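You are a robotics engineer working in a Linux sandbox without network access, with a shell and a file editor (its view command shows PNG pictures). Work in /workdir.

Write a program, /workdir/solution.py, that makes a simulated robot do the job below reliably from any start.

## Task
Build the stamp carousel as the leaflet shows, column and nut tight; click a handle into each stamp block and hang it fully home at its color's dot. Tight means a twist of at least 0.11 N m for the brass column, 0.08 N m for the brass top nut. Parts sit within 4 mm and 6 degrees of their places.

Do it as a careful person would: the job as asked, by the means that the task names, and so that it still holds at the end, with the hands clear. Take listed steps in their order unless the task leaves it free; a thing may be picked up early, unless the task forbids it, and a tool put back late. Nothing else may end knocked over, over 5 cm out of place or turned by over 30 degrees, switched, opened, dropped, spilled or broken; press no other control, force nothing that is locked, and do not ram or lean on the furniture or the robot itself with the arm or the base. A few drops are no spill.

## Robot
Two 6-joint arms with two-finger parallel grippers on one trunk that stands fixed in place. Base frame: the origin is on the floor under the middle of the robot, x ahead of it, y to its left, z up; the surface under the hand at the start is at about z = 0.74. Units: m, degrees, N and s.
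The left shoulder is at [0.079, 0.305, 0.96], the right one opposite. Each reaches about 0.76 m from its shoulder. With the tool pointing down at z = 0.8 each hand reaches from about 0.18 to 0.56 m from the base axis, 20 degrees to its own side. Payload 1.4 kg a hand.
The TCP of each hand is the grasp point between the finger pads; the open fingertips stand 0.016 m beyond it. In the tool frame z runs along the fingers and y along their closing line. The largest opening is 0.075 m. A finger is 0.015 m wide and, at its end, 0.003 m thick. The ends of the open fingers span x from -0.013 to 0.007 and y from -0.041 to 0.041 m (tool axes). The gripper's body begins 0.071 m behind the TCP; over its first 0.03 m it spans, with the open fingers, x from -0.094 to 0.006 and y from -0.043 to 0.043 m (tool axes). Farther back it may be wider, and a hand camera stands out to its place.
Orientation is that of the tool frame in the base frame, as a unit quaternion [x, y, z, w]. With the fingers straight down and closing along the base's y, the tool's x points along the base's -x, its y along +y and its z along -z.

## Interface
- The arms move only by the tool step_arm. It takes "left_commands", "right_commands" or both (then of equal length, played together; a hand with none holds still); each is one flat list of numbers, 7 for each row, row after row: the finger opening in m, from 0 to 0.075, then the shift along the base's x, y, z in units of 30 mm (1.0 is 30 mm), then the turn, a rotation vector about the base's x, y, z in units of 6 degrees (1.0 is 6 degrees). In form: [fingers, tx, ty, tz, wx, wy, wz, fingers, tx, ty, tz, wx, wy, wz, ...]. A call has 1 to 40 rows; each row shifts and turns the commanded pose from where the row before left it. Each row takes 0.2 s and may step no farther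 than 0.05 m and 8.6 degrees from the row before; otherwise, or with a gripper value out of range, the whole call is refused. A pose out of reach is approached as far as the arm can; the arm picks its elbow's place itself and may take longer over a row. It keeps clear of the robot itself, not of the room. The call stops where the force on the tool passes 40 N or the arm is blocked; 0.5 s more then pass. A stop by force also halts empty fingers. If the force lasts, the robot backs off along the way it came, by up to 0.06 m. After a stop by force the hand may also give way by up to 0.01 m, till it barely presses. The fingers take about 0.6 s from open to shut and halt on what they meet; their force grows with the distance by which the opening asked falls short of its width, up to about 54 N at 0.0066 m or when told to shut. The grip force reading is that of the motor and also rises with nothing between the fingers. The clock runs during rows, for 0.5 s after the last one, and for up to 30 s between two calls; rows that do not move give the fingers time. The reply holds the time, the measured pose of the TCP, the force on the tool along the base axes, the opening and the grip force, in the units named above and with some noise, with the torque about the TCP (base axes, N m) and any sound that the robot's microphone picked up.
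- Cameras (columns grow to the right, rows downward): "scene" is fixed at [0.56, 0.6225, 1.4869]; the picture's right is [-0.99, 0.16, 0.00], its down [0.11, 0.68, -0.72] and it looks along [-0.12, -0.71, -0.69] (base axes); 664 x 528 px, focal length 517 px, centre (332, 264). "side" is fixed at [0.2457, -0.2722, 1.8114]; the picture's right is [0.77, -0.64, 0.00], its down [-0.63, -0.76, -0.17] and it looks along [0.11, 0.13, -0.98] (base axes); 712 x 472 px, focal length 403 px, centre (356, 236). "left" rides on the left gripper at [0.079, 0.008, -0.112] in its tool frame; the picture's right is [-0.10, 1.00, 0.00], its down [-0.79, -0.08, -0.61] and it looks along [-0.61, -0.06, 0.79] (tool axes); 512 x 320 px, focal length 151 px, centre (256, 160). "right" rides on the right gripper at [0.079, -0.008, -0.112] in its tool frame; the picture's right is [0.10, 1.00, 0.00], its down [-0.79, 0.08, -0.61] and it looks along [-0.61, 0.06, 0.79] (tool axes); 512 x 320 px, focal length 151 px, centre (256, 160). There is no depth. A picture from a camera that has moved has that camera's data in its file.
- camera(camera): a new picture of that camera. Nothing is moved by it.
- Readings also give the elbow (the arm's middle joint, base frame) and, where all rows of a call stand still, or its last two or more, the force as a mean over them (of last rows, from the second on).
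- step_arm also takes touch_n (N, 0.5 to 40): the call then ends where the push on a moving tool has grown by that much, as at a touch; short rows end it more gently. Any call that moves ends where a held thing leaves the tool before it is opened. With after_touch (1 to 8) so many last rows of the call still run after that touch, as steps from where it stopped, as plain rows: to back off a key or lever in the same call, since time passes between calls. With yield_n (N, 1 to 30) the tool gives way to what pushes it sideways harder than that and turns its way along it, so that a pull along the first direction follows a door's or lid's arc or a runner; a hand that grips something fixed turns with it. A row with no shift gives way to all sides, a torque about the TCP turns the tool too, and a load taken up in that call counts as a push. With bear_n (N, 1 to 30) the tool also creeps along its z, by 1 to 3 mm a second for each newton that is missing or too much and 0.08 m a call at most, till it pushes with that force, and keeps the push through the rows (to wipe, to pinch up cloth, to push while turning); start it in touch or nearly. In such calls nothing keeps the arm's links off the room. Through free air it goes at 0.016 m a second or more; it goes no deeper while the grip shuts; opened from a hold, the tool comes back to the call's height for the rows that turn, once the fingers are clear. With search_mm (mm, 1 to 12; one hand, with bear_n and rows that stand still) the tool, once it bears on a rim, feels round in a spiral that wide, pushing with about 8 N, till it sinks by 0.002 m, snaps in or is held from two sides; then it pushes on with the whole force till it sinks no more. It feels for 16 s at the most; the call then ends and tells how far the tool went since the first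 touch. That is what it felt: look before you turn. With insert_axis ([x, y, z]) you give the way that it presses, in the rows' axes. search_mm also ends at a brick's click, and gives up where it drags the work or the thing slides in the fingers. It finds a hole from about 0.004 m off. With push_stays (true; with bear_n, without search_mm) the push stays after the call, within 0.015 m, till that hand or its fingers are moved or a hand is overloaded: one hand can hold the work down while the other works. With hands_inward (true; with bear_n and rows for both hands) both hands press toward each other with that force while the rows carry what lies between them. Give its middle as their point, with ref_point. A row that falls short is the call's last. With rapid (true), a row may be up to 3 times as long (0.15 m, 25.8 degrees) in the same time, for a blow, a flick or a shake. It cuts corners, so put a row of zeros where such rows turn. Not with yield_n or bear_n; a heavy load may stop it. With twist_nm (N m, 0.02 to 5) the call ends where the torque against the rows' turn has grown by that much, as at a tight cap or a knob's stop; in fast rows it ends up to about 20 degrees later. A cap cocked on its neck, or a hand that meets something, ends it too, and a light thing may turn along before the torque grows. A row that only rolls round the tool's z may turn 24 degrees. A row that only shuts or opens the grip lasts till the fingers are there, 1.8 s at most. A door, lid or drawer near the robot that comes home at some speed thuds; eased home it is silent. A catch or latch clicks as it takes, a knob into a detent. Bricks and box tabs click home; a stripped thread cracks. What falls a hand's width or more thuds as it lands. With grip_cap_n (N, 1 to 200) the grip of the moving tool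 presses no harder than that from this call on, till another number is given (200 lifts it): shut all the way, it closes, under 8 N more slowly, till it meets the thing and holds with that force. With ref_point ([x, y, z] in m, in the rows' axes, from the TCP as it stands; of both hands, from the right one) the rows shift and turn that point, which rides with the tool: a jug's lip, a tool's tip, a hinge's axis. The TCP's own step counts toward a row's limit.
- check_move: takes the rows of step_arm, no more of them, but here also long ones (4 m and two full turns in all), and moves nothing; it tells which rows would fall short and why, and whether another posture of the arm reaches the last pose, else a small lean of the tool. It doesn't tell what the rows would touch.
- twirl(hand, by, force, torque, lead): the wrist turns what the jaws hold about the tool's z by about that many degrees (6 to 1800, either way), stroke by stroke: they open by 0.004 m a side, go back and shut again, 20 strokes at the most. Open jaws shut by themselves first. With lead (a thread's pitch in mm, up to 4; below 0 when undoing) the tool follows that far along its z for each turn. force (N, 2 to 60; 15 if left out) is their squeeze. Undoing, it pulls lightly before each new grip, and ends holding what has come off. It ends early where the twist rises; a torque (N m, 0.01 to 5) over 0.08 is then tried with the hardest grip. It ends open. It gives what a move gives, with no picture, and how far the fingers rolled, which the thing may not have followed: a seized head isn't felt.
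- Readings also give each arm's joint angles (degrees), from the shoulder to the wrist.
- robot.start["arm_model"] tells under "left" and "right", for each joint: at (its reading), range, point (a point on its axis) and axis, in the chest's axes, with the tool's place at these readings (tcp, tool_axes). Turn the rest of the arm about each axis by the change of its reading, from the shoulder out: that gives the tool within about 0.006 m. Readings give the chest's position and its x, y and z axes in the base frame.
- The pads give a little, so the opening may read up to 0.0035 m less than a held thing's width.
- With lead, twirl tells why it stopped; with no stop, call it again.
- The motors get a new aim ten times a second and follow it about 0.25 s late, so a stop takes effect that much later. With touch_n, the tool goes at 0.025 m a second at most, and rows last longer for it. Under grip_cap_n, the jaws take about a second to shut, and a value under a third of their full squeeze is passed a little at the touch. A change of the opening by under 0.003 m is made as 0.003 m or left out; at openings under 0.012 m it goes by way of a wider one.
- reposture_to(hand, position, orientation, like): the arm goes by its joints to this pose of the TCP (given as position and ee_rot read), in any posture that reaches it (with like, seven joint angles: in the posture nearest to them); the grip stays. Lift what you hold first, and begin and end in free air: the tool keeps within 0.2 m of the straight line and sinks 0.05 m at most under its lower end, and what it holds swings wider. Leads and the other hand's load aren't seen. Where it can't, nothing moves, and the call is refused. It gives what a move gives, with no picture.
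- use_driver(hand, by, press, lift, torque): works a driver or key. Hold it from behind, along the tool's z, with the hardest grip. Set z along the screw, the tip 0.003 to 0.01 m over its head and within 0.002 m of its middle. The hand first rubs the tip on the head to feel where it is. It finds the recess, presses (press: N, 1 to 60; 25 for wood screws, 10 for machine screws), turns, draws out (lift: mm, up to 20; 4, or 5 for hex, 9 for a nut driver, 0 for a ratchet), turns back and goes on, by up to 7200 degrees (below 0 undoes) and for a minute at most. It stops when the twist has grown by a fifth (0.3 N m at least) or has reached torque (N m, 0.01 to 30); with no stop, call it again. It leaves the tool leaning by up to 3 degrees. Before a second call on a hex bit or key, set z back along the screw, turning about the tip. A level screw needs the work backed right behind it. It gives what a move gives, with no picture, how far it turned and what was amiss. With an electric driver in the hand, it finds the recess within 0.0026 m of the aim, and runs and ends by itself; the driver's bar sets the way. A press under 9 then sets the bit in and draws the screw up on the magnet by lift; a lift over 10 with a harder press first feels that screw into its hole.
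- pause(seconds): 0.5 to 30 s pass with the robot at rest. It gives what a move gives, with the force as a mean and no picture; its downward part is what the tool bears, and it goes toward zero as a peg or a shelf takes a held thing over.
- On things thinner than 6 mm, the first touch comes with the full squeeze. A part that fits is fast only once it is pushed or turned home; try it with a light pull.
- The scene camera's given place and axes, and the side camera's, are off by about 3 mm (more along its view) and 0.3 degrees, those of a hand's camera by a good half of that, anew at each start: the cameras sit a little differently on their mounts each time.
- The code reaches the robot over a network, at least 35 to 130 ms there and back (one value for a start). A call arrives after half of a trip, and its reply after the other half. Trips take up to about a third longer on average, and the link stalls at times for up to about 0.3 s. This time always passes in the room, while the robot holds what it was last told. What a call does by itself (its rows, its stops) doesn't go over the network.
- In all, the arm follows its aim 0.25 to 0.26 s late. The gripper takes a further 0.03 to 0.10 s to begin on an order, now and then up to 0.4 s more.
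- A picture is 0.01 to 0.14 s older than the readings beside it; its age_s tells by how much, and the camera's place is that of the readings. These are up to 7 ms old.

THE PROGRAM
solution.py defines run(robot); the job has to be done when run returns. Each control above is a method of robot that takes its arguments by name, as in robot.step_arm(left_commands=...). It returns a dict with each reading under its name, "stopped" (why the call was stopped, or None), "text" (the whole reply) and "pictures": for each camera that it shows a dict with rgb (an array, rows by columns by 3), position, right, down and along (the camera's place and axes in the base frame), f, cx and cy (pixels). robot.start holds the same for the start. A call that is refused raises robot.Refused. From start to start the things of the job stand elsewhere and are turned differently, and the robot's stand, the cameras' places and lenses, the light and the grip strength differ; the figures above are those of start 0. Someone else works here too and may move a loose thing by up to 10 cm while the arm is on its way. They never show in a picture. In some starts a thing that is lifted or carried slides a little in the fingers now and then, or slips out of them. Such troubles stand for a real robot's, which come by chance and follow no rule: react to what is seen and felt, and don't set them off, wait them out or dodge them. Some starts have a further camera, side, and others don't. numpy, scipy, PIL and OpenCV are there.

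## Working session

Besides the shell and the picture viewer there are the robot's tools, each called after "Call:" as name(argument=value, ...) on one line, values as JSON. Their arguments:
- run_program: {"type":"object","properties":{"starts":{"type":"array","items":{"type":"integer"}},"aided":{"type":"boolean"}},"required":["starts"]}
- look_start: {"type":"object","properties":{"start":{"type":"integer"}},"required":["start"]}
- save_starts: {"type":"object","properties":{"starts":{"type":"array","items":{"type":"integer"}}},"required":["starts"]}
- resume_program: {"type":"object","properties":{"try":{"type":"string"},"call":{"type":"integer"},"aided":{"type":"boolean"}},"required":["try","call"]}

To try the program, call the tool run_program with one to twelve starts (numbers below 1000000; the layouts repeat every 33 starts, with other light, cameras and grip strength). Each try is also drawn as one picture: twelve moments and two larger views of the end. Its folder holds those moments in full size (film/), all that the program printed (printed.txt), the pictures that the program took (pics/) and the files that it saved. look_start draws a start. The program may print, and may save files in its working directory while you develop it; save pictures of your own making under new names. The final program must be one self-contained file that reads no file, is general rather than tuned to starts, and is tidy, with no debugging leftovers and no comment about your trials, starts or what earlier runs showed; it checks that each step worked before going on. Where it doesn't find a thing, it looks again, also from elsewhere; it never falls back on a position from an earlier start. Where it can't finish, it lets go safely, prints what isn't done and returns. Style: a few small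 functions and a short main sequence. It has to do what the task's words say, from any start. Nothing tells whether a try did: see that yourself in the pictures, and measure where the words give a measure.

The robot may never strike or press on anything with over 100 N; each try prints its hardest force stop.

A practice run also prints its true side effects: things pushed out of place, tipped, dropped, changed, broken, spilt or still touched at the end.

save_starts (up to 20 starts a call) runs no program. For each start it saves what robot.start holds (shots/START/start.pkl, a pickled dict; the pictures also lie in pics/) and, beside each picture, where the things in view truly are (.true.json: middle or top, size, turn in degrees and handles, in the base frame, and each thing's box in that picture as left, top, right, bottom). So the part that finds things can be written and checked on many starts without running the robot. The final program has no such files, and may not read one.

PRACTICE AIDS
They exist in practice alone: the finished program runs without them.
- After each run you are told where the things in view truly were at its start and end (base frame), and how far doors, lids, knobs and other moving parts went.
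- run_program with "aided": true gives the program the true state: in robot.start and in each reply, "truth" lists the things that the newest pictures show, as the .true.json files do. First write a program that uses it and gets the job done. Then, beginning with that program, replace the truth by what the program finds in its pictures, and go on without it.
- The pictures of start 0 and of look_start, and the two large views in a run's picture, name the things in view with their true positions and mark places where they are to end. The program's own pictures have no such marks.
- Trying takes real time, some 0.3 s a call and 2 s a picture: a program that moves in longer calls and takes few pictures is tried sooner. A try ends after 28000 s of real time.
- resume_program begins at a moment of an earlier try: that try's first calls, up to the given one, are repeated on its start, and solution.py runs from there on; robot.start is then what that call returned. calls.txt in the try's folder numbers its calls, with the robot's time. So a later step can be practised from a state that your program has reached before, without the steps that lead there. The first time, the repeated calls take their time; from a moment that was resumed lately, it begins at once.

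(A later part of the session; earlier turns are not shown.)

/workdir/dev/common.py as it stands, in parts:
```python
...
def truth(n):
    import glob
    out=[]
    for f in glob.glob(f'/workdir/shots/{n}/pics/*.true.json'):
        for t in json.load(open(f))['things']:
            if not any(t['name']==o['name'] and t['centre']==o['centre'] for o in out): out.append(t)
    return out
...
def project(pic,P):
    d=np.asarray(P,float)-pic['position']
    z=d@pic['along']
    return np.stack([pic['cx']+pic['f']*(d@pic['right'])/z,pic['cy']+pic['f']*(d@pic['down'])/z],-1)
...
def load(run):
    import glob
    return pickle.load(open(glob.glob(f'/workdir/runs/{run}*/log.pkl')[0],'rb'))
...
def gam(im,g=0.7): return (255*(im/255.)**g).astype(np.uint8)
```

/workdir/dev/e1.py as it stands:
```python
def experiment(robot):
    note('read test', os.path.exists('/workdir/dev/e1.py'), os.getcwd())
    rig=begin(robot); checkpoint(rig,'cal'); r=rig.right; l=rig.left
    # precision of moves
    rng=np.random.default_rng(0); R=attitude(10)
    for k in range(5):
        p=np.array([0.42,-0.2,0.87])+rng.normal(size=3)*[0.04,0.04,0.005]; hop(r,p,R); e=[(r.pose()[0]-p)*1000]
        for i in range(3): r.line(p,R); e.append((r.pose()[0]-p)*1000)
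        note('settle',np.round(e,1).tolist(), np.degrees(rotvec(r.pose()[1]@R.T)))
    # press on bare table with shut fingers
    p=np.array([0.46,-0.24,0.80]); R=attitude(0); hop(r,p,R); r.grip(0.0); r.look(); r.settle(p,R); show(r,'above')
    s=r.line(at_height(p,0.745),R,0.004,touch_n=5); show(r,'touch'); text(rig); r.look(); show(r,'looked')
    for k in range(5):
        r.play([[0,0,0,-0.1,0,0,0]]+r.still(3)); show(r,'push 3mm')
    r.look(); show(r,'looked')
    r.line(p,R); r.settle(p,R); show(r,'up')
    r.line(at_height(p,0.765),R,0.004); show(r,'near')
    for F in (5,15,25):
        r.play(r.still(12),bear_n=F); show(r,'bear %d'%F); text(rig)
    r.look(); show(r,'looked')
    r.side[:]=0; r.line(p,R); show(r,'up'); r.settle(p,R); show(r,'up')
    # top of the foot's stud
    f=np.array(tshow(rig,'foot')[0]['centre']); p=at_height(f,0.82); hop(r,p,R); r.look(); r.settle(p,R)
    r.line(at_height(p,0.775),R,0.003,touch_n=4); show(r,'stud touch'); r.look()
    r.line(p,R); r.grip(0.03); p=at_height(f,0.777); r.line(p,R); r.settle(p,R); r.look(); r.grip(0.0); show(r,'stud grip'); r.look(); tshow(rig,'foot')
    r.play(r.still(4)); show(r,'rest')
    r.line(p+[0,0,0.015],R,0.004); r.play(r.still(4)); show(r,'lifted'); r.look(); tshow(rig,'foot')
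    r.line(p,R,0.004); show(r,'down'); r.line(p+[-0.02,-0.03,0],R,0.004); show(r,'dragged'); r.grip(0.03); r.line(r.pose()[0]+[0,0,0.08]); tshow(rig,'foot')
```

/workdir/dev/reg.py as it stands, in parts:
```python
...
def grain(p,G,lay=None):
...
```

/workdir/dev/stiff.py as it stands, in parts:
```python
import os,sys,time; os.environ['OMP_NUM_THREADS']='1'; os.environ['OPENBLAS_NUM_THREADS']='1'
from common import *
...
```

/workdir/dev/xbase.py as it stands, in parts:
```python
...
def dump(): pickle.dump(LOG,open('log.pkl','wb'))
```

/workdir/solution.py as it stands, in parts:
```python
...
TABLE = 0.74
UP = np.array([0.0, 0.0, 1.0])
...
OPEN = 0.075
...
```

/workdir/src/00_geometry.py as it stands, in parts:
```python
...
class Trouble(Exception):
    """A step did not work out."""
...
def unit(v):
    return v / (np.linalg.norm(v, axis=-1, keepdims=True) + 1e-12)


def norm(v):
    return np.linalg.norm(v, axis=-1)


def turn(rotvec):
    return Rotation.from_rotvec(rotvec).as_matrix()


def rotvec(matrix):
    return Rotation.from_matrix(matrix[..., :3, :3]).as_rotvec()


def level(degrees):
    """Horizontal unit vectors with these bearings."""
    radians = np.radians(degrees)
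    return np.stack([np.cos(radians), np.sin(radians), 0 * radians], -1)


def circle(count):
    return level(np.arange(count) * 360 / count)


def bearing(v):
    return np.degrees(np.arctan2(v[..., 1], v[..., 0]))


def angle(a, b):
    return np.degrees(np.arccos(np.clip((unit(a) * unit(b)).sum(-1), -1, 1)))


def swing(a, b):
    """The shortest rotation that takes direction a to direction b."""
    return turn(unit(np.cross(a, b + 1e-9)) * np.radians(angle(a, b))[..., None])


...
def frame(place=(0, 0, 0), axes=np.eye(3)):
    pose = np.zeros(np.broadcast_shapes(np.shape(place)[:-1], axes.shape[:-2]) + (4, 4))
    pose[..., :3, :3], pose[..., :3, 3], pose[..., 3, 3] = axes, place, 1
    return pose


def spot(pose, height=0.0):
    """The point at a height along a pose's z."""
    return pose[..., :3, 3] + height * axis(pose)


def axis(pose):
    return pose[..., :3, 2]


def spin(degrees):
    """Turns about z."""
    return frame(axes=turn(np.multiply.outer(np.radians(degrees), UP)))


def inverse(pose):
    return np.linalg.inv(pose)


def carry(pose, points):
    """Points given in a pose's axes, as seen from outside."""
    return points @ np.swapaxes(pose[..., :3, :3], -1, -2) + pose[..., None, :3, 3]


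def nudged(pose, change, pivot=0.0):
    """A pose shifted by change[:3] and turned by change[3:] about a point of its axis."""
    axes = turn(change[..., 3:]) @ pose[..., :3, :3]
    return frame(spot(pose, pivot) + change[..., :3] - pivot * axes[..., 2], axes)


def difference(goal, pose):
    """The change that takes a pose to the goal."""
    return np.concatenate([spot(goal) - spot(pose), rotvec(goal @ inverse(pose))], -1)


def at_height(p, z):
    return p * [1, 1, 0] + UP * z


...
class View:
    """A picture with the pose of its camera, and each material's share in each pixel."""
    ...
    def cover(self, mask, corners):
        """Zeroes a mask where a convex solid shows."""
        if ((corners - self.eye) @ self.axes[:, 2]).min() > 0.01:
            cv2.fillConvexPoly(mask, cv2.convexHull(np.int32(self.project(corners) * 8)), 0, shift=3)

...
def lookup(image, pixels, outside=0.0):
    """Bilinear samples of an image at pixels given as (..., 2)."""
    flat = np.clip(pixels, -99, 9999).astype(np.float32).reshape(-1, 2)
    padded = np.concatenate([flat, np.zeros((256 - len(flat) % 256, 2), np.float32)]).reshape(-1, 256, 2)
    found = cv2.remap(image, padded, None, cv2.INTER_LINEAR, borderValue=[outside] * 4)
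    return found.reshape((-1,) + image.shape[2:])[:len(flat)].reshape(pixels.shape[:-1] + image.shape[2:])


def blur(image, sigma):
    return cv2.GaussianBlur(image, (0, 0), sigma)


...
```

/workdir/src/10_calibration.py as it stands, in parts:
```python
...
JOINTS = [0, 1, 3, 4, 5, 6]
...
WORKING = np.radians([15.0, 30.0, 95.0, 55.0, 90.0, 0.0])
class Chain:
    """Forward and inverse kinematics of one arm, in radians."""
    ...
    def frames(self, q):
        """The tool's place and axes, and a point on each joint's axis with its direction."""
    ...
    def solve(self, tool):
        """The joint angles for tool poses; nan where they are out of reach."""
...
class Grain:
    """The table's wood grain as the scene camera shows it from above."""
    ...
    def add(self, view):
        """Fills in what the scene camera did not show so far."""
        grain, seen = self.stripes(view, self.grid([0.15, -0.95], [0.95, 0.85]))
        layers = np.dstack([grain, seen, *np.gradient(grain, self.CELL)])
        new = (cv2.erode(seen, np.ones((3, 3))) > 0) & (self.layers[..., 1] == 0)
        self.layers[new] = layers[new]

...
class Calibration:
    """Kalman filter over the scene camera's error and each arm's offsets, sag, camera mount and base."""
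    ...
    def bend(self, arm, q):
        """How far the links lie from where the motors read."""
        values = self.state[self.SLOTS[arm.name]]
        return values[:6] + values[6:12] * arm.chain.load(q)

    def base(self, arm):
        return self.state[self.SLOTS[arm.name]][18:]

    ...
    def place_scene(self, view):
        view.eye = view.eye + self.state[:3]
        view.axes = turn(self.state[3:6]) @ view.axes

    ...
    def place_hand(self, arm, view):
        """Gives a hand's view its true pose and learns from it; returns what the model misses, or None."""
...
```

```bash
cd /workdir && cat > src/20_arm.py <<'E'


# ---------------------------------------------------------------- moving an arm

SLACK = np.radians([0.2, 0.6, 0.42, 0.24, 0.3, 0.25])       # half of each joint's friction dead band
STIFFNESS = np.array([80.0, 80.0, 80.0, 10.0, 10.0, 10.0])      # N m per radian


class Arm:
    """Moves one hand by its true pose, making up for the joints' friction and give."""

    def __init__(self, rig, name):
        self.rig, self.name = rig, name
        self.sign = 1 if name == 'left' else -1
        self.chain = Chain(rig.robot.start['arm_model'][name], np.array(rig.robot.start['chest position']))
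        self.side = np.zeros(6)         # where the motors' aim stands within the dead bands
        self.push = np.zeros(3)         # the force that the hand is to exert
        self.fix = np.eye(4)            # what the model missed in the last picture, in tool axes
        self.opening = OPEN
        self.load = None                # the part in the hand
        self.read(rig.robot.start)

    def read(self, reply):
        q = np.radians(reply[self.name + '_joint angles'])[JOINTS]
        p, R, points, axes = self.chain.frames(q)
        read = Rotation.from_quat(reply[self.name + '_ee_rot']).as_matrix()
        J = np.r_[15 * np.cross(axes, p - points).T, axes.T, np.eye(6)]
        miss = np.r_[15 * (reply[self.name + '_position'] - p), rotvec(read @ R.T), np.zeros(6)]
        self.q = q + np.linalg.lstsq(J, miss, rcond=None)[0]        # both readings are rounded
        self.width = reply[self.name + '_grip_width']
        self.force = np.array(reply[self.name + '_ft_force'])
        self.torque = np.array(reply[self.name + '_ft_torque'])

    def pose(self, q=None):
        return self.rig.calibration.pose(self, self.q if q is None else q) @ self.fix

    def links(self, tool):
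        return self.chain.solve(frame(-self.rig.calibration.base(self)) @ tool @ inverse(self.fix))

    def joints(self, tool):
        """Motor angles that bring the hand truly to a pose."""
        q = links = self.links(tool)
        if np.isnan(links).any():
            raise Trouble(f'the {self.name} hand cannot reach {np.round(spot(tool), 3)}')
        for _ in range(2):
            q = links - self.rig.calibration.bend(self, q)
        return q

    def room(self, tools):
        """How many degrees the joints stay from their limits and from a straight elbow at these poses."""
        links = self.links(tools)
        q = links - self.rig.calibration.bend(self, WORKING)
        room = np.minimum(q - self.chain.limits[0], self.chain.limits[1] - q).min(-1)
        return np.nan_to_num(np.minimum(np.degrees(room), np.degrees(links[..., 2]) / 1.5 - 15), nan=-90)

    def straight(self, goal, step=0.02, start=None):
        """Motor angles along a straight line to a pose."""
        start = self.pose() if start is None else start
        change = difference(goal, start)
        count = int(max(norm(change[:3]) / step, norm(change[3:]) / np.radians(min(7, 400 * step)))) + 1
        return [self.joints(nudged(start, change * i / count)) for i in range(1, count + 1)]

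    def aim(self, q):
        """The commanded pose that holds the arm at q against friction and the push."""
        p, _, points, axes = self.chain.frames(q)
        return self.chain.pose(q + self.side * SLACK + np.cross(axes, p - points) @ self.push / STIFFNESS)

    def rows(self, path, push=None):
        """Rows of step_arm for a path of motor angles, along which the push changes evenly."""
        rows, before, aim = [], self.q, self.aim(self.q)
        for q, force in zip(path, np.linspace(self.push, self.push if push is None else push, len(path) + 1)[1:]):
            self.side, self.push = np.clip(self.side + (q - before) / np.radians(0.12), -1, 1), force
            change = difference(self.aim(q), aim)
            shift, twist = change[:3], np.degrees(change[3:])
            count = int(max(norm(shift) / 0.049, norm(twist) / 8.5)) + 1
            rows += [[self.opening, *(shift / 0.03 / count), *(twist / 6 / count)]] * count
            before, aim = q, nudged(aim, change)
        return rows

    def play(self, rows, **options):
        """Runs rows; returns why they were stopped, or None."""
        for first in range(0, len(rows), 40):
            commands = [float(x) for x in np.ravel(rows[first:first + 40])]
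            reply = self.rig.call('step_arm', **{self.name + '_commands': commands}, **options)
            if reply['stopped']:
                self.side = np.zeros(6)
                return reply['stopped']
        return None

    def line(self, goal, step=0.02, push=None, **options):
        return self.play(self.rows(self.straight(goal, step), push), **options)

    def press(self, push):
        """Changes the force that the hand exerts, staying where it is."""
        return self.play(self.rows([self.q] * (int(norm(push - self.push) / 2) + 1), push))

    def settle(self, goal, within=0.002, tip=np.zeros(3), along=UP):
        """Nudges a point of the hand until it is that near its goal across a direction, and within 2 mm along it.
        Returns False where something is in the way."""
        asked, target = np.zeros(3), carry(goal, tip[None])[0]
        start = carry(self.pose(), tip[None])[0]
        for count in range(10):
            at = carry(self.pose(), tip[None])[0]
            deep = (target - at) @ along
            across = target - at - deep * along
            if norm(asked - (at - start)) > 0.02:
                self.line(frame(at - start - asked) @ self.pose())
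                return False
            if abs(deep) > 0.002 or norm(across) > 0.003 or norm(difference(goal, self.pose())[3:]) > np.radians(1.5):
                asked += target - at
                self.line(goal)
            elif norm(across) > within * (1 + count / 12):
                _, _, points, axes = self.chain.frames(self.q)
                wrist = np.cross(axes, at - points)[3:5]        # the wrist's joints stick least
                step = np.linalg.lstsq((wrist - np.outer(wrist @ along, along)).T, across, rcond=0.3)[0]
                asked += step @ wrist
                self.play(self.rows([self.q + np.r_[0, 0, 0, step, 0]]))
            else:
                break
        return True

    def grip(self, opening, force=200):
        self.opening = opening
        self.play([[opening, 0, 0, 0, 0, 0, 0]], grip_cap_n=force)

    def look(self):
        """A picture of the hand's camera with its true pose."""
        view = View(self.rig.robot.camera(camera=self.name)['pictures'][self.name])
        change = self.rig.calibration.place_hand(self, view)
        model = self.rig.calibration.pose(self, self.q)
        self.fix = np.eye(4) if change is None else inverse(model) @ nudged(model, change)
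        return self.rig.mask_hands(view)


class Rig:
    """The robot with its two arms and their calibration."""

    def __init__(self, robot):
        self.robot = robot
        self.arms = self.left, self.right = Arm(self, 'left'), Arm(self, 'right')
        self.calibration = Calibration({arm.name: arm.chain for arm in self.arms})
        self.heard = ''

    def call(self, control, **arguments):
        try:
            reply = getattr(self.robot, control)(**arguments)
        except self.robot.Refused as refusal:
            raise Trouble(f'{control} was refused: {refusal}')
        for arm in self.arms:
            arm.read(reply)
        self.heard += ' '.join(line for line in reply['text'].split('\n') if line.startswith('heard'))
        return reply

    def mask_hands(self, view):
        for arm in self.arms:
            for piece in hand_pieces(arm.width):
                view.cover(view.clear, carry(arm.pose(), piece))
        view.clear = cv2.erode(view.clear, np.ones((3, 3)))
        return view

    def scene(self):
        view = View(self.robot.camera(camera='scene')['pictures']['scene'])
        if self.calibration.grain is None:
            self.calibration.grain = Grain(view)
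        else:
            self.calibration.grain.add(view)
        self.calibration.place_scene(view)
        return self.mask_hands(view)
E
cat > src/30_shapes.py <<'E'


# ---------------------------------------------------------------- shapes of the parts and the hands

class Shape:
    """A turned solid, in mm.  Its profile runs from the bottom's middle outward and up, as (height, radius);
    a word in it names the material from there on.  Its rests are the ways that it may lie about, as the
    height of its middle over the table and the tilt of its axis; dots are (material, middle, radius)."""

    def __init__(self, profile, middle, rests, dots=()):
        corners, self.materials = [], []
        for entry in profile:
            if isinstance(entry, str):
                material = entry
            else:
                corners.append(entry)
                self.materials.append(material)
        self.corners, self.middle, self.rests, self.dots = np.array(corners) / 1000, middle / 1000, rests, dots
        self.height, self.radius = self.corners.max(0)
        self.material = self.materials[np.searchsorted(self.corners[:, 0] >= self.middle, True) - 1]
        self.table = self.distances()
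        self.surface = self.skin(min(0.008, self.radius / 3))[0]
        self.probes = self.spread_probes()

    def distances(self):
        """Signed distance to the surface, on a grid of millimetres over height and radius."""
        s, r = np.meshgrid(np.arange(-0.04, self.height + 0.04, 0.001), np.arange(0, self.radius + 0.04, 0.001))
        grid, sides = np.dstack([s, r])[:, :, None] - self.corners[:-1], np.diff(self.corners, axis=0)
        share = np.clip((grid * sides).sum(-1) / (sides ** 2).sum(-1), 0, 1)
        distance = norm(grid - share[..., None] * sides).min(-1)
        outline = np.float32(self.corners * 1000)
        inside = [cv2.pointPolygonTest(outline, (a * 1000, b * 1000 + 0.01), False) > 0 for a, b in zip(s.flat, r.flat)]
        return np.where(np.reshape(inside, s.shape), -distance, distance).astype(np.float32)

    def gap(self, local):
        """Distance from points in the shape's own axes to its surface, up to 4 cm."""
        cells = np.stack([local[..., 2] + 0.04, norm(local[..., :2])], -1) * 1000
        return lookup(self.table, cells, 0.04)

    def skin(self, spacing):
        """Points on the surface with their normals and materials."""
        points, normals, materials = [], [], []
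        for a, b, material in zip(self.corners, self.corners[1:], self.materials):
            count = int(norm(b - a) / spacing) + 1
            for s, r in a + np.outer((np.arange(count) + 0.5) / count, b - a):
                around = circle(int(2 * np.pi * r / spacing) + 3)
                points.append(around * r + UP * s)
                normals.append(unit(around * (b - a)[0] - UP * (b - a)[1]))
                materials += [material] * len(around)
        return np.vstack(points), np.vstack(normals), np.array(materials)

    def spread_probes(self):
        """Points just under the surface by material, and points just off it with their normals."""
        points, normals, materials = self.skin(0.003)
        pick = RANDOM.permutation(np.flatnonzero(materials == self.material))[:70]
        inside = [(self.material, points[pick] - 0.002 * normals[pick], 1.0)]
        inside += [(material, middle + circle(3) * radius / 3, 0.25) for material, middle, radius in self.dots]
        pick = RANDOM.permutation(np.flatnonzero(self.gap(points + 0.006 * normals) > 0.005))[:140]
        halo, normals = points[pick] + 0.006 * normals[pick], normals[pick]
        if self.radius > 0.05:
            halo, normals = circle(30) * (self.radius + 0.012), np.zeros((30, 3))
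        return inside, halo, normals

    def edges(self, eye):
        """Points of the outline as seen from an eye in the shape's own axes: place, tangent, outward, material."""
        found, sides = [], unit(np.diff(self.corners, axis=0))
        spacing = max(0.0015, self.radius / 12)
        for a, b, (ds, dr), material in zip(self.corners, self.corners[1:], sides, self.materials):
            count = int(norm(b - a) / spacing)
            for s, r in a + np.outer((np.arange(count) + 0.5) / max(count, 1), b - a):
                graze = (r * ds + dr * (eye[2] - s)) / (ds * norm(eye[:2]) + 1e-9)
                if abs(graze) < 1:
                    for out in level(bearing(eye) + np.degrees(np.arccos(graze)) * np.array([1, -1])):
                        found.append((out * r + UP * s, out * dr + UP * ds, out * ds - UP * dr, material))
        for i, (s, r) in enumerate(self.corners[1:-1]):
            for out in circle(int(2 * np.pi * r / spacing) + 1):
                point, normals = out * r + UP * s, [out * ds - UP * dr for ds, dr in sides[i:i + 2]]
                facing = [normal @ (eye - point) > 0 for normal in normals]
                if facing[0] != facing[1]:
                    found.append((point, np.cross(UP, out), sum(normals), self.materials[i + facing[1]]))
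                elif facing[0] and self.materials[i] != self.materials[i + 1]:
                    found.append((point, np.cross(UP, out), out * sides[i, 1] + UP * sides[i, 0], self.materials[i]))
        for material, middle, radius in self.dots:
            found += [(middle + out * radius, np.cross(UP, out), out, material) for out in circle(20)]
        points, tangents, outward, materials = map(np.array, zip(*found))
        rays = points[:, None] + unit(eye - points)[:, None] * np.geomspace(0.002, 0.13, 70)[:, None]
        seen = self.gap(rays).min(1) > -0.0005
        return points[seen], tangents[seen], outward[seen], materials[seen]

    def hulls(self):
        """Convex pieces that make up the solid."""
        rings = [circle(16) * r + UP * s for s, r in self.corners]
        return [np.vstack(pair) for pair in zip(rings, rings[1:])]


def stamp_block(colour):
    profile = ['dark', (0, 0), (0, 17), colour, (2.5, 17), (2.5, 19), (20, 19), (21, 18), 'dark', (21, 4), (12, 4), (12, 0)]
    return Shape(profile, 11, [(11, 0), (19, 90)])


SLOT = {colour: -60 * i for i, colour in enumerate(COLOURS)}       # bearings on the wheel
SHAPES = {
    'wheel': Shape(['dark', (0, 0), (0, 76), (4, 76), (4, 13), (22, 13), (22, 4.3), (12, 4.3), (12, 0)], 3, [(3, 0)],
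                   [(colour, level(SLOT[colour]) * 0.0313 + UP * 0.0043, 0.0077) for colour in COLOURS]),
    'foot': Shape(['dark', (0, 0), (0, 62), (5, 62), (7, 59), (18, 19), (20, 17), (20, 3.6), (30, 3.6), (30, 0)], 6, [(6, 0)]),
    **{colour: stamp_block(colour) for colour in COLOURS},
    'column': Shape(['brass', (0, 0), (0, 15), (3, 15), (12, 9), (76, 8.5), (81, 12.5), (84, 12.5), (84, 4), (108, 4),
                     (108, 2.7), (117, 2.7), (117, 0)], 42, [(14, 91.5), (42, 0)]),
    'nut': Shape(['brass', (0, 0), (0, 13), (15, 13), (19, 11), (22.5, 6.5), (24, 0)], 11, [(11, 0), (13, 90)]),
    'handle': Shape(['walnut', (0, 0), (0, 3.6), 'brass', (8.5, 3.8), (8.5, 8), 'walnut', (13, 8), (16, 5), (37.5, 5),
                     (38.5, 11.3), (45, 12.3), (52, 11.8), (57, 8.5), (59, 4), (59, 0)], 47,
                    [(12.3, 90), (52, 0), (12.3, 103), (27.3, 90), (12, 180)])}


class Part:
    """A part with its pose: on the table, or in a hand."""

    def __init__(self, kind, pose):
        self.kind, self.shape, self.holder, self.mount = kind, SHAPES[kind], None, pose

    @property
    def pose(self):
        return self.holder.pose() @ self.mount if self.holder else self.mount

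    @pose.setter
    def pose(self, pose):
        self.mount = inverse(self.holder.pose()) @ pose if self.holder else pose

    @property
    def middle(self):
        return spot(self.pose, self.shape.middle)


def slab(*levels):
    """Corners of a convex piece of the hand, from levels (z, least x, most x, least y, most y) in mm."""
    return np.array([[x, y, z] for z, *box in levels for x in box[:2] for y in box[2:]]) / 1000


FINGER = [slab((17.5, -12, 4, 0, 3), (-2, -29, 5, 0, 9)),
          slab((-2, -29, 5, 0, 9), (-25, -55, 5, 0, 17), (-55, -85, 5, 0, 26), (-66, -85, 6, 0, 29))]
BODY = [slab((-61, -94, 6, -43, 43), (-85, -94, 6, -43, 43)),
        slab((-85, -75, -13, -31, 31), (-200, -75, -13, -31, 31))]
CAMERA = slab((-108, 73, 97, -23, 23), (-132, 73, 97, -23, 23))


def hand_pieces(opening):
    """The convex pieces of a hand in its tool axes."""
    return [(piece + [0, opening / 2, 0]) * [1, side, 1] for piece in FINGER for side in (1, -1)] + BODY
E
cat > src/40_vision.py <<'E'


# ---------------------------------------------------------------- finding and measuring parts

def climb(score, size, rounds=5, count=250):
    """The x, in standard deviations of its prior, for which a log likelihood is highest."""
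    mean, covariance = np.zeros(size), np.eye(size)
    for _ in range(rounds):
        x = mean + RANDOM.standard_normal((count, size)) @ np.linalg.cholesky(covariance).T * 1.3
        best = x[np.argsort(norm(x) ** 2 / 2 - score(x))[:count // 10]]
        mean, covariance = best.mean(0), np.cov(best.T) + 0.04 * covariance
    return mean


def sights(views, point, others):
    """The best views of a point, each with a mask of what neither hands nor nearer parts hide, and a weight."""
    found = []
    for view in views:
        pixel, depth = view.project(point), (point - view.eye) @ view.axes[:, 2]
        if depth > 0.03 and np.all(np.abs(pixel - view.centre) < view.centre + 10):
            clear = lookup(view.clear, pixel + circle(8)[:, :2] * 5).mean()
            found.append((view, min(view.f / depth / 800, 1.0), 0.1 + clear))
    masked = []
    for view, weight, _ in sorted(found, key=lambda entry: -entry[1] * entry[2])[:4]:
        mask = view.clear.copy()
        for other in others:
            near = norm(other.middle - view.eye)
            if near < norm(point - view.eye) + 0.02 and angle(other.middle - view.eye, point - view.eye) < 9 / near:
                for hull in other.shape.hulls():
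                    view.cover(mask, carry(other.pose, hull))
        masked.append((view, mask, weight))
    return masked


def agreement(shape, poses, masked):
    """How well the pictures' colours bear out these poses: near 1 for the true one."""
    inside, halo, normals = shape.probes
    total = 0.0
    for material, points, importance in inside + [(shape.material, halo, -0.6)]:
        points, have, seen = carry(poses, points), 0.0, 0.02
        for view, mask, weight in masked:
            pixels = view.project(points)
            weights = weight * lookup(mask, pixels)
            if importance < 0:
                gaze = unit(spot(poses[0]) - view.eye) @ poses[:, :3, :3]
                weights = weights * np.exp(-(gaze @ normals.T / 0.3) ** 2)
            have, seen = have + (weights * view.share(material, pixels)).mean(1), seen + weights.mean(1)
        total = total + importance * have / seen
    return total / sum(importance for _, _, importance in inside)


def edge_strengths(shape, pose, view, mask):
    """For each point of the outline: how edge-like the picture is across it, and how a change of pose moves it."""
    points, tangents, outward, materials = shape.edges(carry(inverse(pose), view.eye[None])[0])
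    points, R = carry(pose, points), pose[:3, :3]
    pixels = view.project(points)
    slopes = (view.project(points[:, None] + 1e-4 * np.eye(3)) - pixels[:, None]) / 1e-4
    normals = unit(np.einsum('ni,nij->nj', tangents @ R.T, slopes))[:, ::-1] * [1, -1]
    pull = np.einsum('nij,nj->ni', slopes, normals)
    sign = np.sign((pull * (outward @ R.T)).sum(1))[:, None]
    lines = pixels[:, None] + (normals * sign)[:, None] * np.arange(-20, 21)[:, None] / 2
    tones = lookup(blur(view.tones, 0.6), lines) * [2.2, 2.0, 1.0]
    step = norm(tones[:, 5:-3] - tones[:, 3:-5])
    own = np.zeros(lines.shape[:2])
    for material in set(materials):
        own[materials == material] = view.share(material, lines[materials == material])
    own = (own[:, :-2] + own[:, 1:-1] + own[:, 2:]) / 3
    strength = step / (step + 0.2) * (0.25 + own[:, :-6] * (1 - own[:, 6:]))
    seen = lookup(mask, lines[:, 16:25]).min(1) > 0.5
    moves = np.c_[pull, np.cross(points - spot(pose, shape.middle), pull)] * sign
    return np.float32(strength[seen]), moves[seen]


def fit(shape, pose, masked, freedom):
    """Fits a pose to the pictures.  The rows of freedom are its likely shifts and turns about its middle."""
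    moved = lambda x: nudged(pose, x @ freedom, shape.middle)
    x = climb(lambda x: 150 * agreement(shape, moved(x), masked), len(freedom), 3, 150)
    for scale in (0.5, 0.25):
        found = [edge_strengths(shape, moved(x), view, mask) for view, mask, _ in masked]
        if sum(len(strength) for strength, _ in found) < 12:
            return pose, 0.0
        strength, moves = map(np.concatenate, zip(*found))
        likely = np.log(0.06 + strength)

        def score(step):
            across = np.clip(16 + 2 * step * scale @ freedom @ moves.T, 0, 32)
            cells = np.dstack([across, np.broadcast_to(np.arange(len(moves)), across.shape)])
            return 0.5 * lookup(likely, cells).sum(1) + (norm(step) ** 2 - norm(x + step * scale) ** 2) / 2
        x = x + scale * climb(score, len(freedom), 6)
    return moved(x), agreement(shape, moved(x)[None], masked)[0]


def resting(shape, shift=0.003):
    """The freedom of a part that lies or stands on something."""
    tilt = 0.07 if shape is SHAPES['handle'] else 0.005
    return np.diag([shift, shift, 0.0005, tilt, tilt, 0.08])


def material_map(views, grid, material):
    """The share of a material at points, over the views that show them."""
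    have, seen = 0.0, 0.1
    for view in views:
        pixels = view.project(grid)
        weights = lookup(view.clear, pixels) * np.clip(view.f / norm(grid - view.eye) / 800, 0, 1)
        have, seen = have + weights * view.share(material, pixels), seen + weights
    return np.float32(have / seen)


def peaks(shape, views, grid, allowed, height, count):
    """Places where the middle of such a shape may be."""
    grid = at_height(grid, TABLE + height / 1000)
    share, sigma = material_map(views, grid, shape.material), 0.45 * shape.radius / 0.004
    blob = (blur(share, sigma) - 0.7 * blur(share, 2.5 * sigma)) * allowed
    tops = (blob == cv2.dilate(blob, np.ones((7, 7)))) & (blob > 0.08)
    return grid[tops][np.argsort(-blob[tops])[:count]]


def guess(shape, masked, place, rest):
    """The best pose of a shape that rests in a given way near a place, with its agreement."""
    count = 700 if shape.dots or shape.height > 0.1 else 250 if rest[1] % 180 else 60
    spread = 0.02 if shape.height > 0.1 else 0.003 + shape.radius / 25
    middles = place + RANDOM.normal(0, spread, (count, 3)) * [1, 1, 0]
    poses = frame(middles) @ spin(RANDOM.uniform(0, 360, count)) @ frame(axes=turn([0, np.radians(rest[1]), 0]))
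    poses = poses @ frame(-UP * shape.middle)
    pose = poses[agreement(shape, poses, masked).argmax()]
    freedom = np.diag([spread / 2, spread / 2, 0, 0, 0, 0.15])[[0, 1, 5]]
    x = climb(lambda x: 150 * agreement(shape, nudged(pose, x @ freedom, shape.middle), masked), 3, 3, 60)
    pose = nudged(pose, x @ freedom, shape.middle)
    return pose, agreement(shape, pose[None], masked)[0]


def search(kind, count, views, grid, allowed, known):
    """Finds up to so many parts of a kind, clear of those that are known."""
    shape, guesses, found = SHAPES[kind], [], []
    for rank, rest in enumerate(shape.rests):
        for place in peaks(shape, views, grid, allowed, rest[0], count + 3):
            pose, score = guess(shape, sights(views, place, known), place, rest)
            guesses.append((score - 0.015 * rank, pose))
    for score, pose in sorted(guesses, key=lambda entry: -entry[0]):
        part = Part(kind, pose)
        core = carry(pose, UP * np.linspace(0.2, 0.9, 6)[:, None] * shape.height)
        apart = all(other.shape.gap(carry(inverse(other.pose), core)).min() > 0.003 for other in known + found)
        if score > 0.2 and apart and len(found) < count:
            part.pose, part.score = fit(shape, pose, sights(views, part.middle, known + found), resting(shape))
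            if part.score > 0.25:
                found.append(part)
    return found
E
cat > dev/harness.py <<'E'

# ================================================================ development harness
import pickle, time, os, sys, traceback, zlib
np.set_printoptions(precision=4, suppress=True, linewidth=170)
LOG = []
class Spy:
    def __init__(s, robot):
        s.r = robot; s.start = robot.start; s.Refused = robot.Refused; s.last = robot.start; s.n = 0; s.truth = robot.start.get('truth')
        s.file = None if isinstance(robot, Fake) else open('log.pkl', 'wb'); s.keep('start', {}, robot.start)
    def keep(s, *entry):
        if s.file: pickle.dump(entry, s.file); s.file.flush()
    def __getattr__(s, name):
        if name.startswith('_') or name == 'r': raise AttributeError(name)
        def f(**k):
            r = getattr(s.r, name)(**k); s.n += 1
            if 'left_position' in r: s.last = r
            if r.get('truth'): s.truth = r['truth']
            s.keep(name, k, r); return r
        return f
class Fake:
    Refused = Exception
    def __init__(s, start): s.start = start
def note(*a):
    with open('notes.txt', 'a') as f: print(*a, file=f)
def show(arm, tag=''):
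    T = arm.pose(); L = arm.rig.robot.last; h = arm.name
    note(f"#{arm.rig.robot.n} t={L['time_s']:.0f} {tag} {h[0]}", np.round(spot(T)*1000, 1), 'lean %.0f yaw %.0f' % (angle(axis(T), -UP), bearing(-T[:3, 0])), 'F', L[h+'_ft_force'], 'Tz', L[h+'_ft_torque'][2], 'w', L[h+'_grip_width'], (L['stopped'] or '')[:50], arm.rig.heard[-30:])
def truths(rig, name, cams=('scene',)):
    out = []
    for c in cams:
        r = rig.robot.camera(camera=c)
        out += [t for t in r['truth'] if name in t['name'] and t not in out]
    return out
def tshow(rig, name, cams=('scene',)):
    ts = truths(rig, name, cams)
    for t in ts: note('   TRUE', t['name'], t['centre'], 'yaw', t['yaw'], 'tilt', t['tilt'], t['foot_top_z'])
    return ts
def flatten(o, memo):
    """own objects -> plain data"""
    if id(o) in memo: return ('@ref', memo[id(o)])
    if isinstance(o, Spy): return ('@spy',)
    if isinstance(o, Shape): return ('@shape', [k for k in SHAPES if SHAPES[k] is o][0])
    if type(o).__module__ == __name__ and hasattr(o, '__dict__'):
        k = memo[id(o)] = len(memo)
        return ('@obj', k, type(o).__name__, {a: flatten(v, memo) for a, v in o.__dict__.items()})
    if type(o) in (list, tuple, set): return ('@seq', type(o).__name__, [flatten(v, memo) for v in o])
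    if type(o) is dict: return ('@dict', {a: flatten(v, memo) for a, v in o.items()})
    return ('@val', o)
def unflatten(d, memo, spy):
    if d[0] == '@ref': return memo[d[1]]
    if d[0] == '@spy': return spy
    if d[0] == '@shape': return SHAPES[d[1]]
    if d[0] == '@obj':
        o = memo[d[1]] = object.__new__(globals()[d[2]])
        for a, v in d[3].items(): o.__dict__[a] = unflatten(v, memo, spy)
        return o
    if d[0] == '@seq': return {'list': list, 'tuple': tuple, 'set': set}[d[1]](unflatten(v, memo, spy) for v in d[2])
    if d[0] == '@dict': return {a: unflatten(v, memo, spy) for a, v in d[1].items()}
    return d[1]
def checkpoint(rig, name, extra=None):
    open(f'cp_{name}.pkl', 'wb').write(zlib.compress(pickle.dumps((flatten((rig, extra), {}), rig.robot.n, rig.robot.last)), 1)); note('CHECKPOINT', name, 'call', rig.robot.n)
def restore(robot, path):
    d, n, last = pickle.loads(zlib.decompress(open(path, 'rb').read())); spy = Spy(robot); spy.n = n; spy.last = last
    return unflatten(d, {}, spy)
E
cat > dev/lib.py <<'E'
import os,sys,time,glob; os.environ['OMP_NUM_THREADS']='1'; os.environ['OPENBLAS_NUM_THREADS']='1'
sys.path.insert(0,'/workdir/dev')
from common import *
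import common
for f in sorted(glob.glob('/workdir/src/[0-8]*.py'))+['/workdir/dev/harness.py']: exec(compile(open(f).read(),f,'exec'))
cv2.setNumThreads(1)
np.set_printoptions(precision=3,suppress=True,linewidth=190)
SURVEYED=(2,4,7,10,12,15,19,21,23,27,29,31)
def views(name):
    """calibrated survey views"""
    out=[]
    for d in pickle.load(open(f'/workdir/tmp/{name}.pkl','rb')):
        v=View(dict(rgb=d['rgb'],position=d['eye'],right=d['axes'][:,0],down=d['axes'][:,1],along=d['axes'][:,2],f=d['f'],cx=d['centre'][0]+.5,cy=d['centre'][1]+.5))
        v.rgb,v.hand,v.call=d['rgb'],d['hand'],d['call']
        if 'tool' in d:
            v.tool=frame(*d['tool']); v.width=d['width']
            for pc in hand_pieces(v.width): v.cover(v.clear,carry(v.tool,pc))
            v.clear=cv2.erode(v.clear,np.ones((3,3)))
        out.append(v)
    return out
def readlog(run):
    f=open(f'/workdir/runs/{run}/log.pkl','rb')
    while True:
        try: yield pickle.load(f)
        except EOFError: return
def inview(v,c,m=15):
    u=v.project(np.array(c,float)); return np.all(np.abs(u-v.centre)<v.centre-m) and (np.array(c)-v.eye)@v.axes[:,2]>0.02
def tparts(n,T=None):
    out=[]
    for t in truth(n) if T is None else T:
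        k=[k for k in SHAPES if k in t['name']][0]; S=SHAPES[k]; c=np.array(t['centre']); ti=np.radians(t['tilt'])
        a=UP*np.cos(ti)+level(t['yaw'])*np.sin(ti)*(-1 if k=='handle' else 1)
        R=swing(UP,a) if t['tilt']>2 else turn(UP*np.radians(t['yaw']))
        out.append(Part(k,frame(c-a*S.height/2,R))); out[-1].t=t
    return out
def crop(v,part,half=None,n=200,poses=None,rgb=None):
    """zoomed picture round a part with its outline"""
    c=spot(part.pose,part.shape.height/2); half=half or 0.65*max(part.shape.height,2*part.shape.radius)+0.008
    u=v.project(c); h=half*v.f/((c-v.eye)@v.axes[:,2]); s=n/2/h
    M=np.array([[s,0,n/2-s*u[0]],[0,s,n/2-s*u[1]]]); im=cv2.warpAffine(gam(v.rgb if rgb is None else rgb),M,(n,n),flags=cv2.INTER_CUBIC)
    for pose,col in poses or [(part.pose,(0,255,0))]:
        P=carry(pose,part.shape.edges(carry(inverse(pose),v.eye[None])[0])[0])
        for x in v.project(P)@M[:,:2].T+M[:,2]:
            if 0<=x[0]<n-.5 and 0<=x[1]<n-.5: im[int(round(x[1])),int(round(x[0]))]=col
    return im
def label(im,t): cv2.putText(im,t,(2,11),0,0.38,(255,255,0)); return im
E
cat > dev/d1.py <<'E'
from lib import *
for n in [int(a) for a in sys.argv[1:]] or SURVEYED:
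    vs=views(f's{n}')[:9]; t0=time.time()
    grid=Grain.grid([0.17,-0.8],[0.85,0.75])[::2,::2]; wood=material_map(vs,grid,'wood')
    lab,ids,st,_=cv2.connectedComponentsWithStats(cv2.morphologyEx(np.uint8(wood>0.55),cv2.MORPH_OPEN,np.ones((5,5)))); m=ids==1+st[1:,4].argmax()
    allowed=cv2.fillConvexPoly(np.zeros(m.shape,np.uint8),cv2.convexHull(cv2.findNonZero(np.uint8(m))),1)
    known=[]
    for k in SHAPES: known+=search(k,6 if k=='handle' else 1,vs,grid,allowed,known)
    T=tparts(n); res=[]; D=[]
    for t in T:
        c=[p for p in known if p.kind==t.kind]; p=min(c,key=lambda p:norm(p.middle-t.middle)) if c else None
        if p is None or norm(p.middle-t.middle)>0.015: res.append(f'MISS {t.kind} {t.middle}'); continue
        D.append((p,t,p.middle-t.middle))
    X=np.array([[1,*t.middle[:2]] for p,t,d in D]); Y=np.array([d[:2] for p,t,d in D]); E=Y-X@np.linalg.lstsq(X,Y,rcond=None)[0]
    for (p,t,d),e in zip(D,E):
        an=angle(axis(p.pose),axis(t.pose)); res.append('%s %.2f %.1f%s'%(p.kind[:3],p.score,norm(e)*1e3,' a%.0f'%an if an>3 else '')+(' z%.0f'%(d[2]*1e3) if abs(d[2])>0.002 else '')+(' y%.0f'%((bearing(p.pose[:3,0])-bearing(t.pose[:3,0]))%360) if p.kind=='wheel' else ''))
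    print(n,'%.0fs'%(time.time()-t0),len(known),Y.mean(0)*1e3,' | '.join(res))
E
cd dev && python d1.py 2 31
```

```text
2 14s 16 [ 0.154 -2.01 ] MISS handle [ 0.358 -0.22   0.752] | foo 0.83 0.3 | whe 0.81 0.7 y269 | red 0.83 1.0 | ora 0.91 0.9 | yel 0.70 1.0 | gre 0.86 0.7 | blu 0.75 0.6 | pur 0.84 0.4 | col 0.76 1.2 | nut 0.72 1.9 | han 0.77 0.4 | han 0.73 0.7 | han 0.78 0.1 | han 0.74 0.8 | han 0.74 1.1
31 13s 16 [-0.207 -0.343] MISS handle [ 0.316 -0.216  0.753] | MISS handle [ 0.303 -0.289  0.752] | foo 0.88 1.9 | whe 0.87 0.3 y270 | red 0.83 0.4 | ora 0.91 0.5 | yel 0.76 0.9 | gre 0.85 0.5 | blu 0.84 0.6 | pur 0.90 0.1 | col 0.54 3.9 | nut 0.70 0.7 | han 0.77 1.9 | han 0.85 13.2 a53 | han 0.76 1.4 | han 0.75 1.8 z3
```

```bash
cd /workdir; ls; ls src dev runs | head -100; wc -l src/* dev/*; cat mk.sh
```

```text
dev
mk.sh
old
pics
runs
shots
solution.py
src
start0
tmp
dev:
cal1.py
cal2.py
cal3.py
cal4.py
col1.py
col2.py
col3.py
common.py
d1.py
e1.py
e10.py
e11.py
e12.py
e13.py
e2.py
e3.py
e4.py
e5.py
e6.py
e7.py
e8.py
e9.py
fit1.py
fr.py
fr2.py
fr3.py
fr4.py
fr5.py
fr6.py
fr7.py
harness.py
kin.py
lib.py
mkviews.py
reg.py
reg2.py
stiff.py
stiff2.py
t1.py
v1.py
v10.py
v2.py
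v3.py
v4.py
v5.py
v6.py
v7.py
v8.py
v9.py
x1.py
x2.py
xbase.py

runs:
003_start0
004_start1
004_start3
004_start5
004_start6
005_start0
006_start0
007_start0
008_start0
009_start0
010_start0
011_start0
012_start0
013_start0
014_start0
015_start0
016_start0
017_start0
018_start0
019_start10
019_start12
019_start15
019_start19
019_start2
019_start21
019_start23
019_start27
019_start29
019_start31
019_start4
019_start7

src:
00_geometry.py
10_calibration.py
20_arm.py
30_shapes.py
40_vision.py
   197 src/00_geometry.py
   232 src/10_calibration.py
   168 src/20_arm.py
   148 src/30_shapes.py
   147 src/40_vision.py
    23 dev/cal1.py
    23 dev/cal2.py
    14 dev/cal3.py
    25 dev/cal4.py
    36 dev/col1.py
     6 dev/col2.py
    41 dev/col3.py
    53 dev/common.py
    17 dev/d1.py
    28 dev/e1.py
    12 dev/e10.py
    17 dev/e11.py
    32 dev/e12.py
    20 dev/e13.py
    31 dev/e2.py
    20 dev/e3.py
    10 dev/e4.py
    34 dev/e5.py
    15 dev/e6.py
     9 dev/e7.py
     7 dev/e8.py
    28 dev/e9.py
    30 dev/fit1.py
    12 dev/fr.py
    20 dev/fr2.py
    10 dev/fr3.py
     9 dev/fr4.py
    19 dev/fr5.py
    19 dev/fr6.py
     6 dev/fr7.py
    64 dev/harness.py
    28 dev/kin.py
    46 dev/lib.py
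    26 dev/mkviews.py
    49 dev/reg.py
    54 dev/reg2.py
    21 dev/stiff.py
    13 dev/stiff2.py
     5 dev/t1.py
     3 dev/v1.py
    10 dev/v10.py
     4 dev/v2.py
    12 dev/v3.py
    15 dev/v4.py
    14 dev/v5.py
     8 dev/v6.py
    14 dev/v7.py
     9 dev/v8.py
    12 dev/v9.py
    19 dev/x1.py
    30 dev/x2.py
    43 dev/xbase.py
  2017 total
#!/bin/bash
# mk.sh experiment-file
cd /workdir; cat src/[0-8]*.py dev/harness.py "$1" > solution.py; python -c "import ast;ast.parse(open('solution.py').read())"
```

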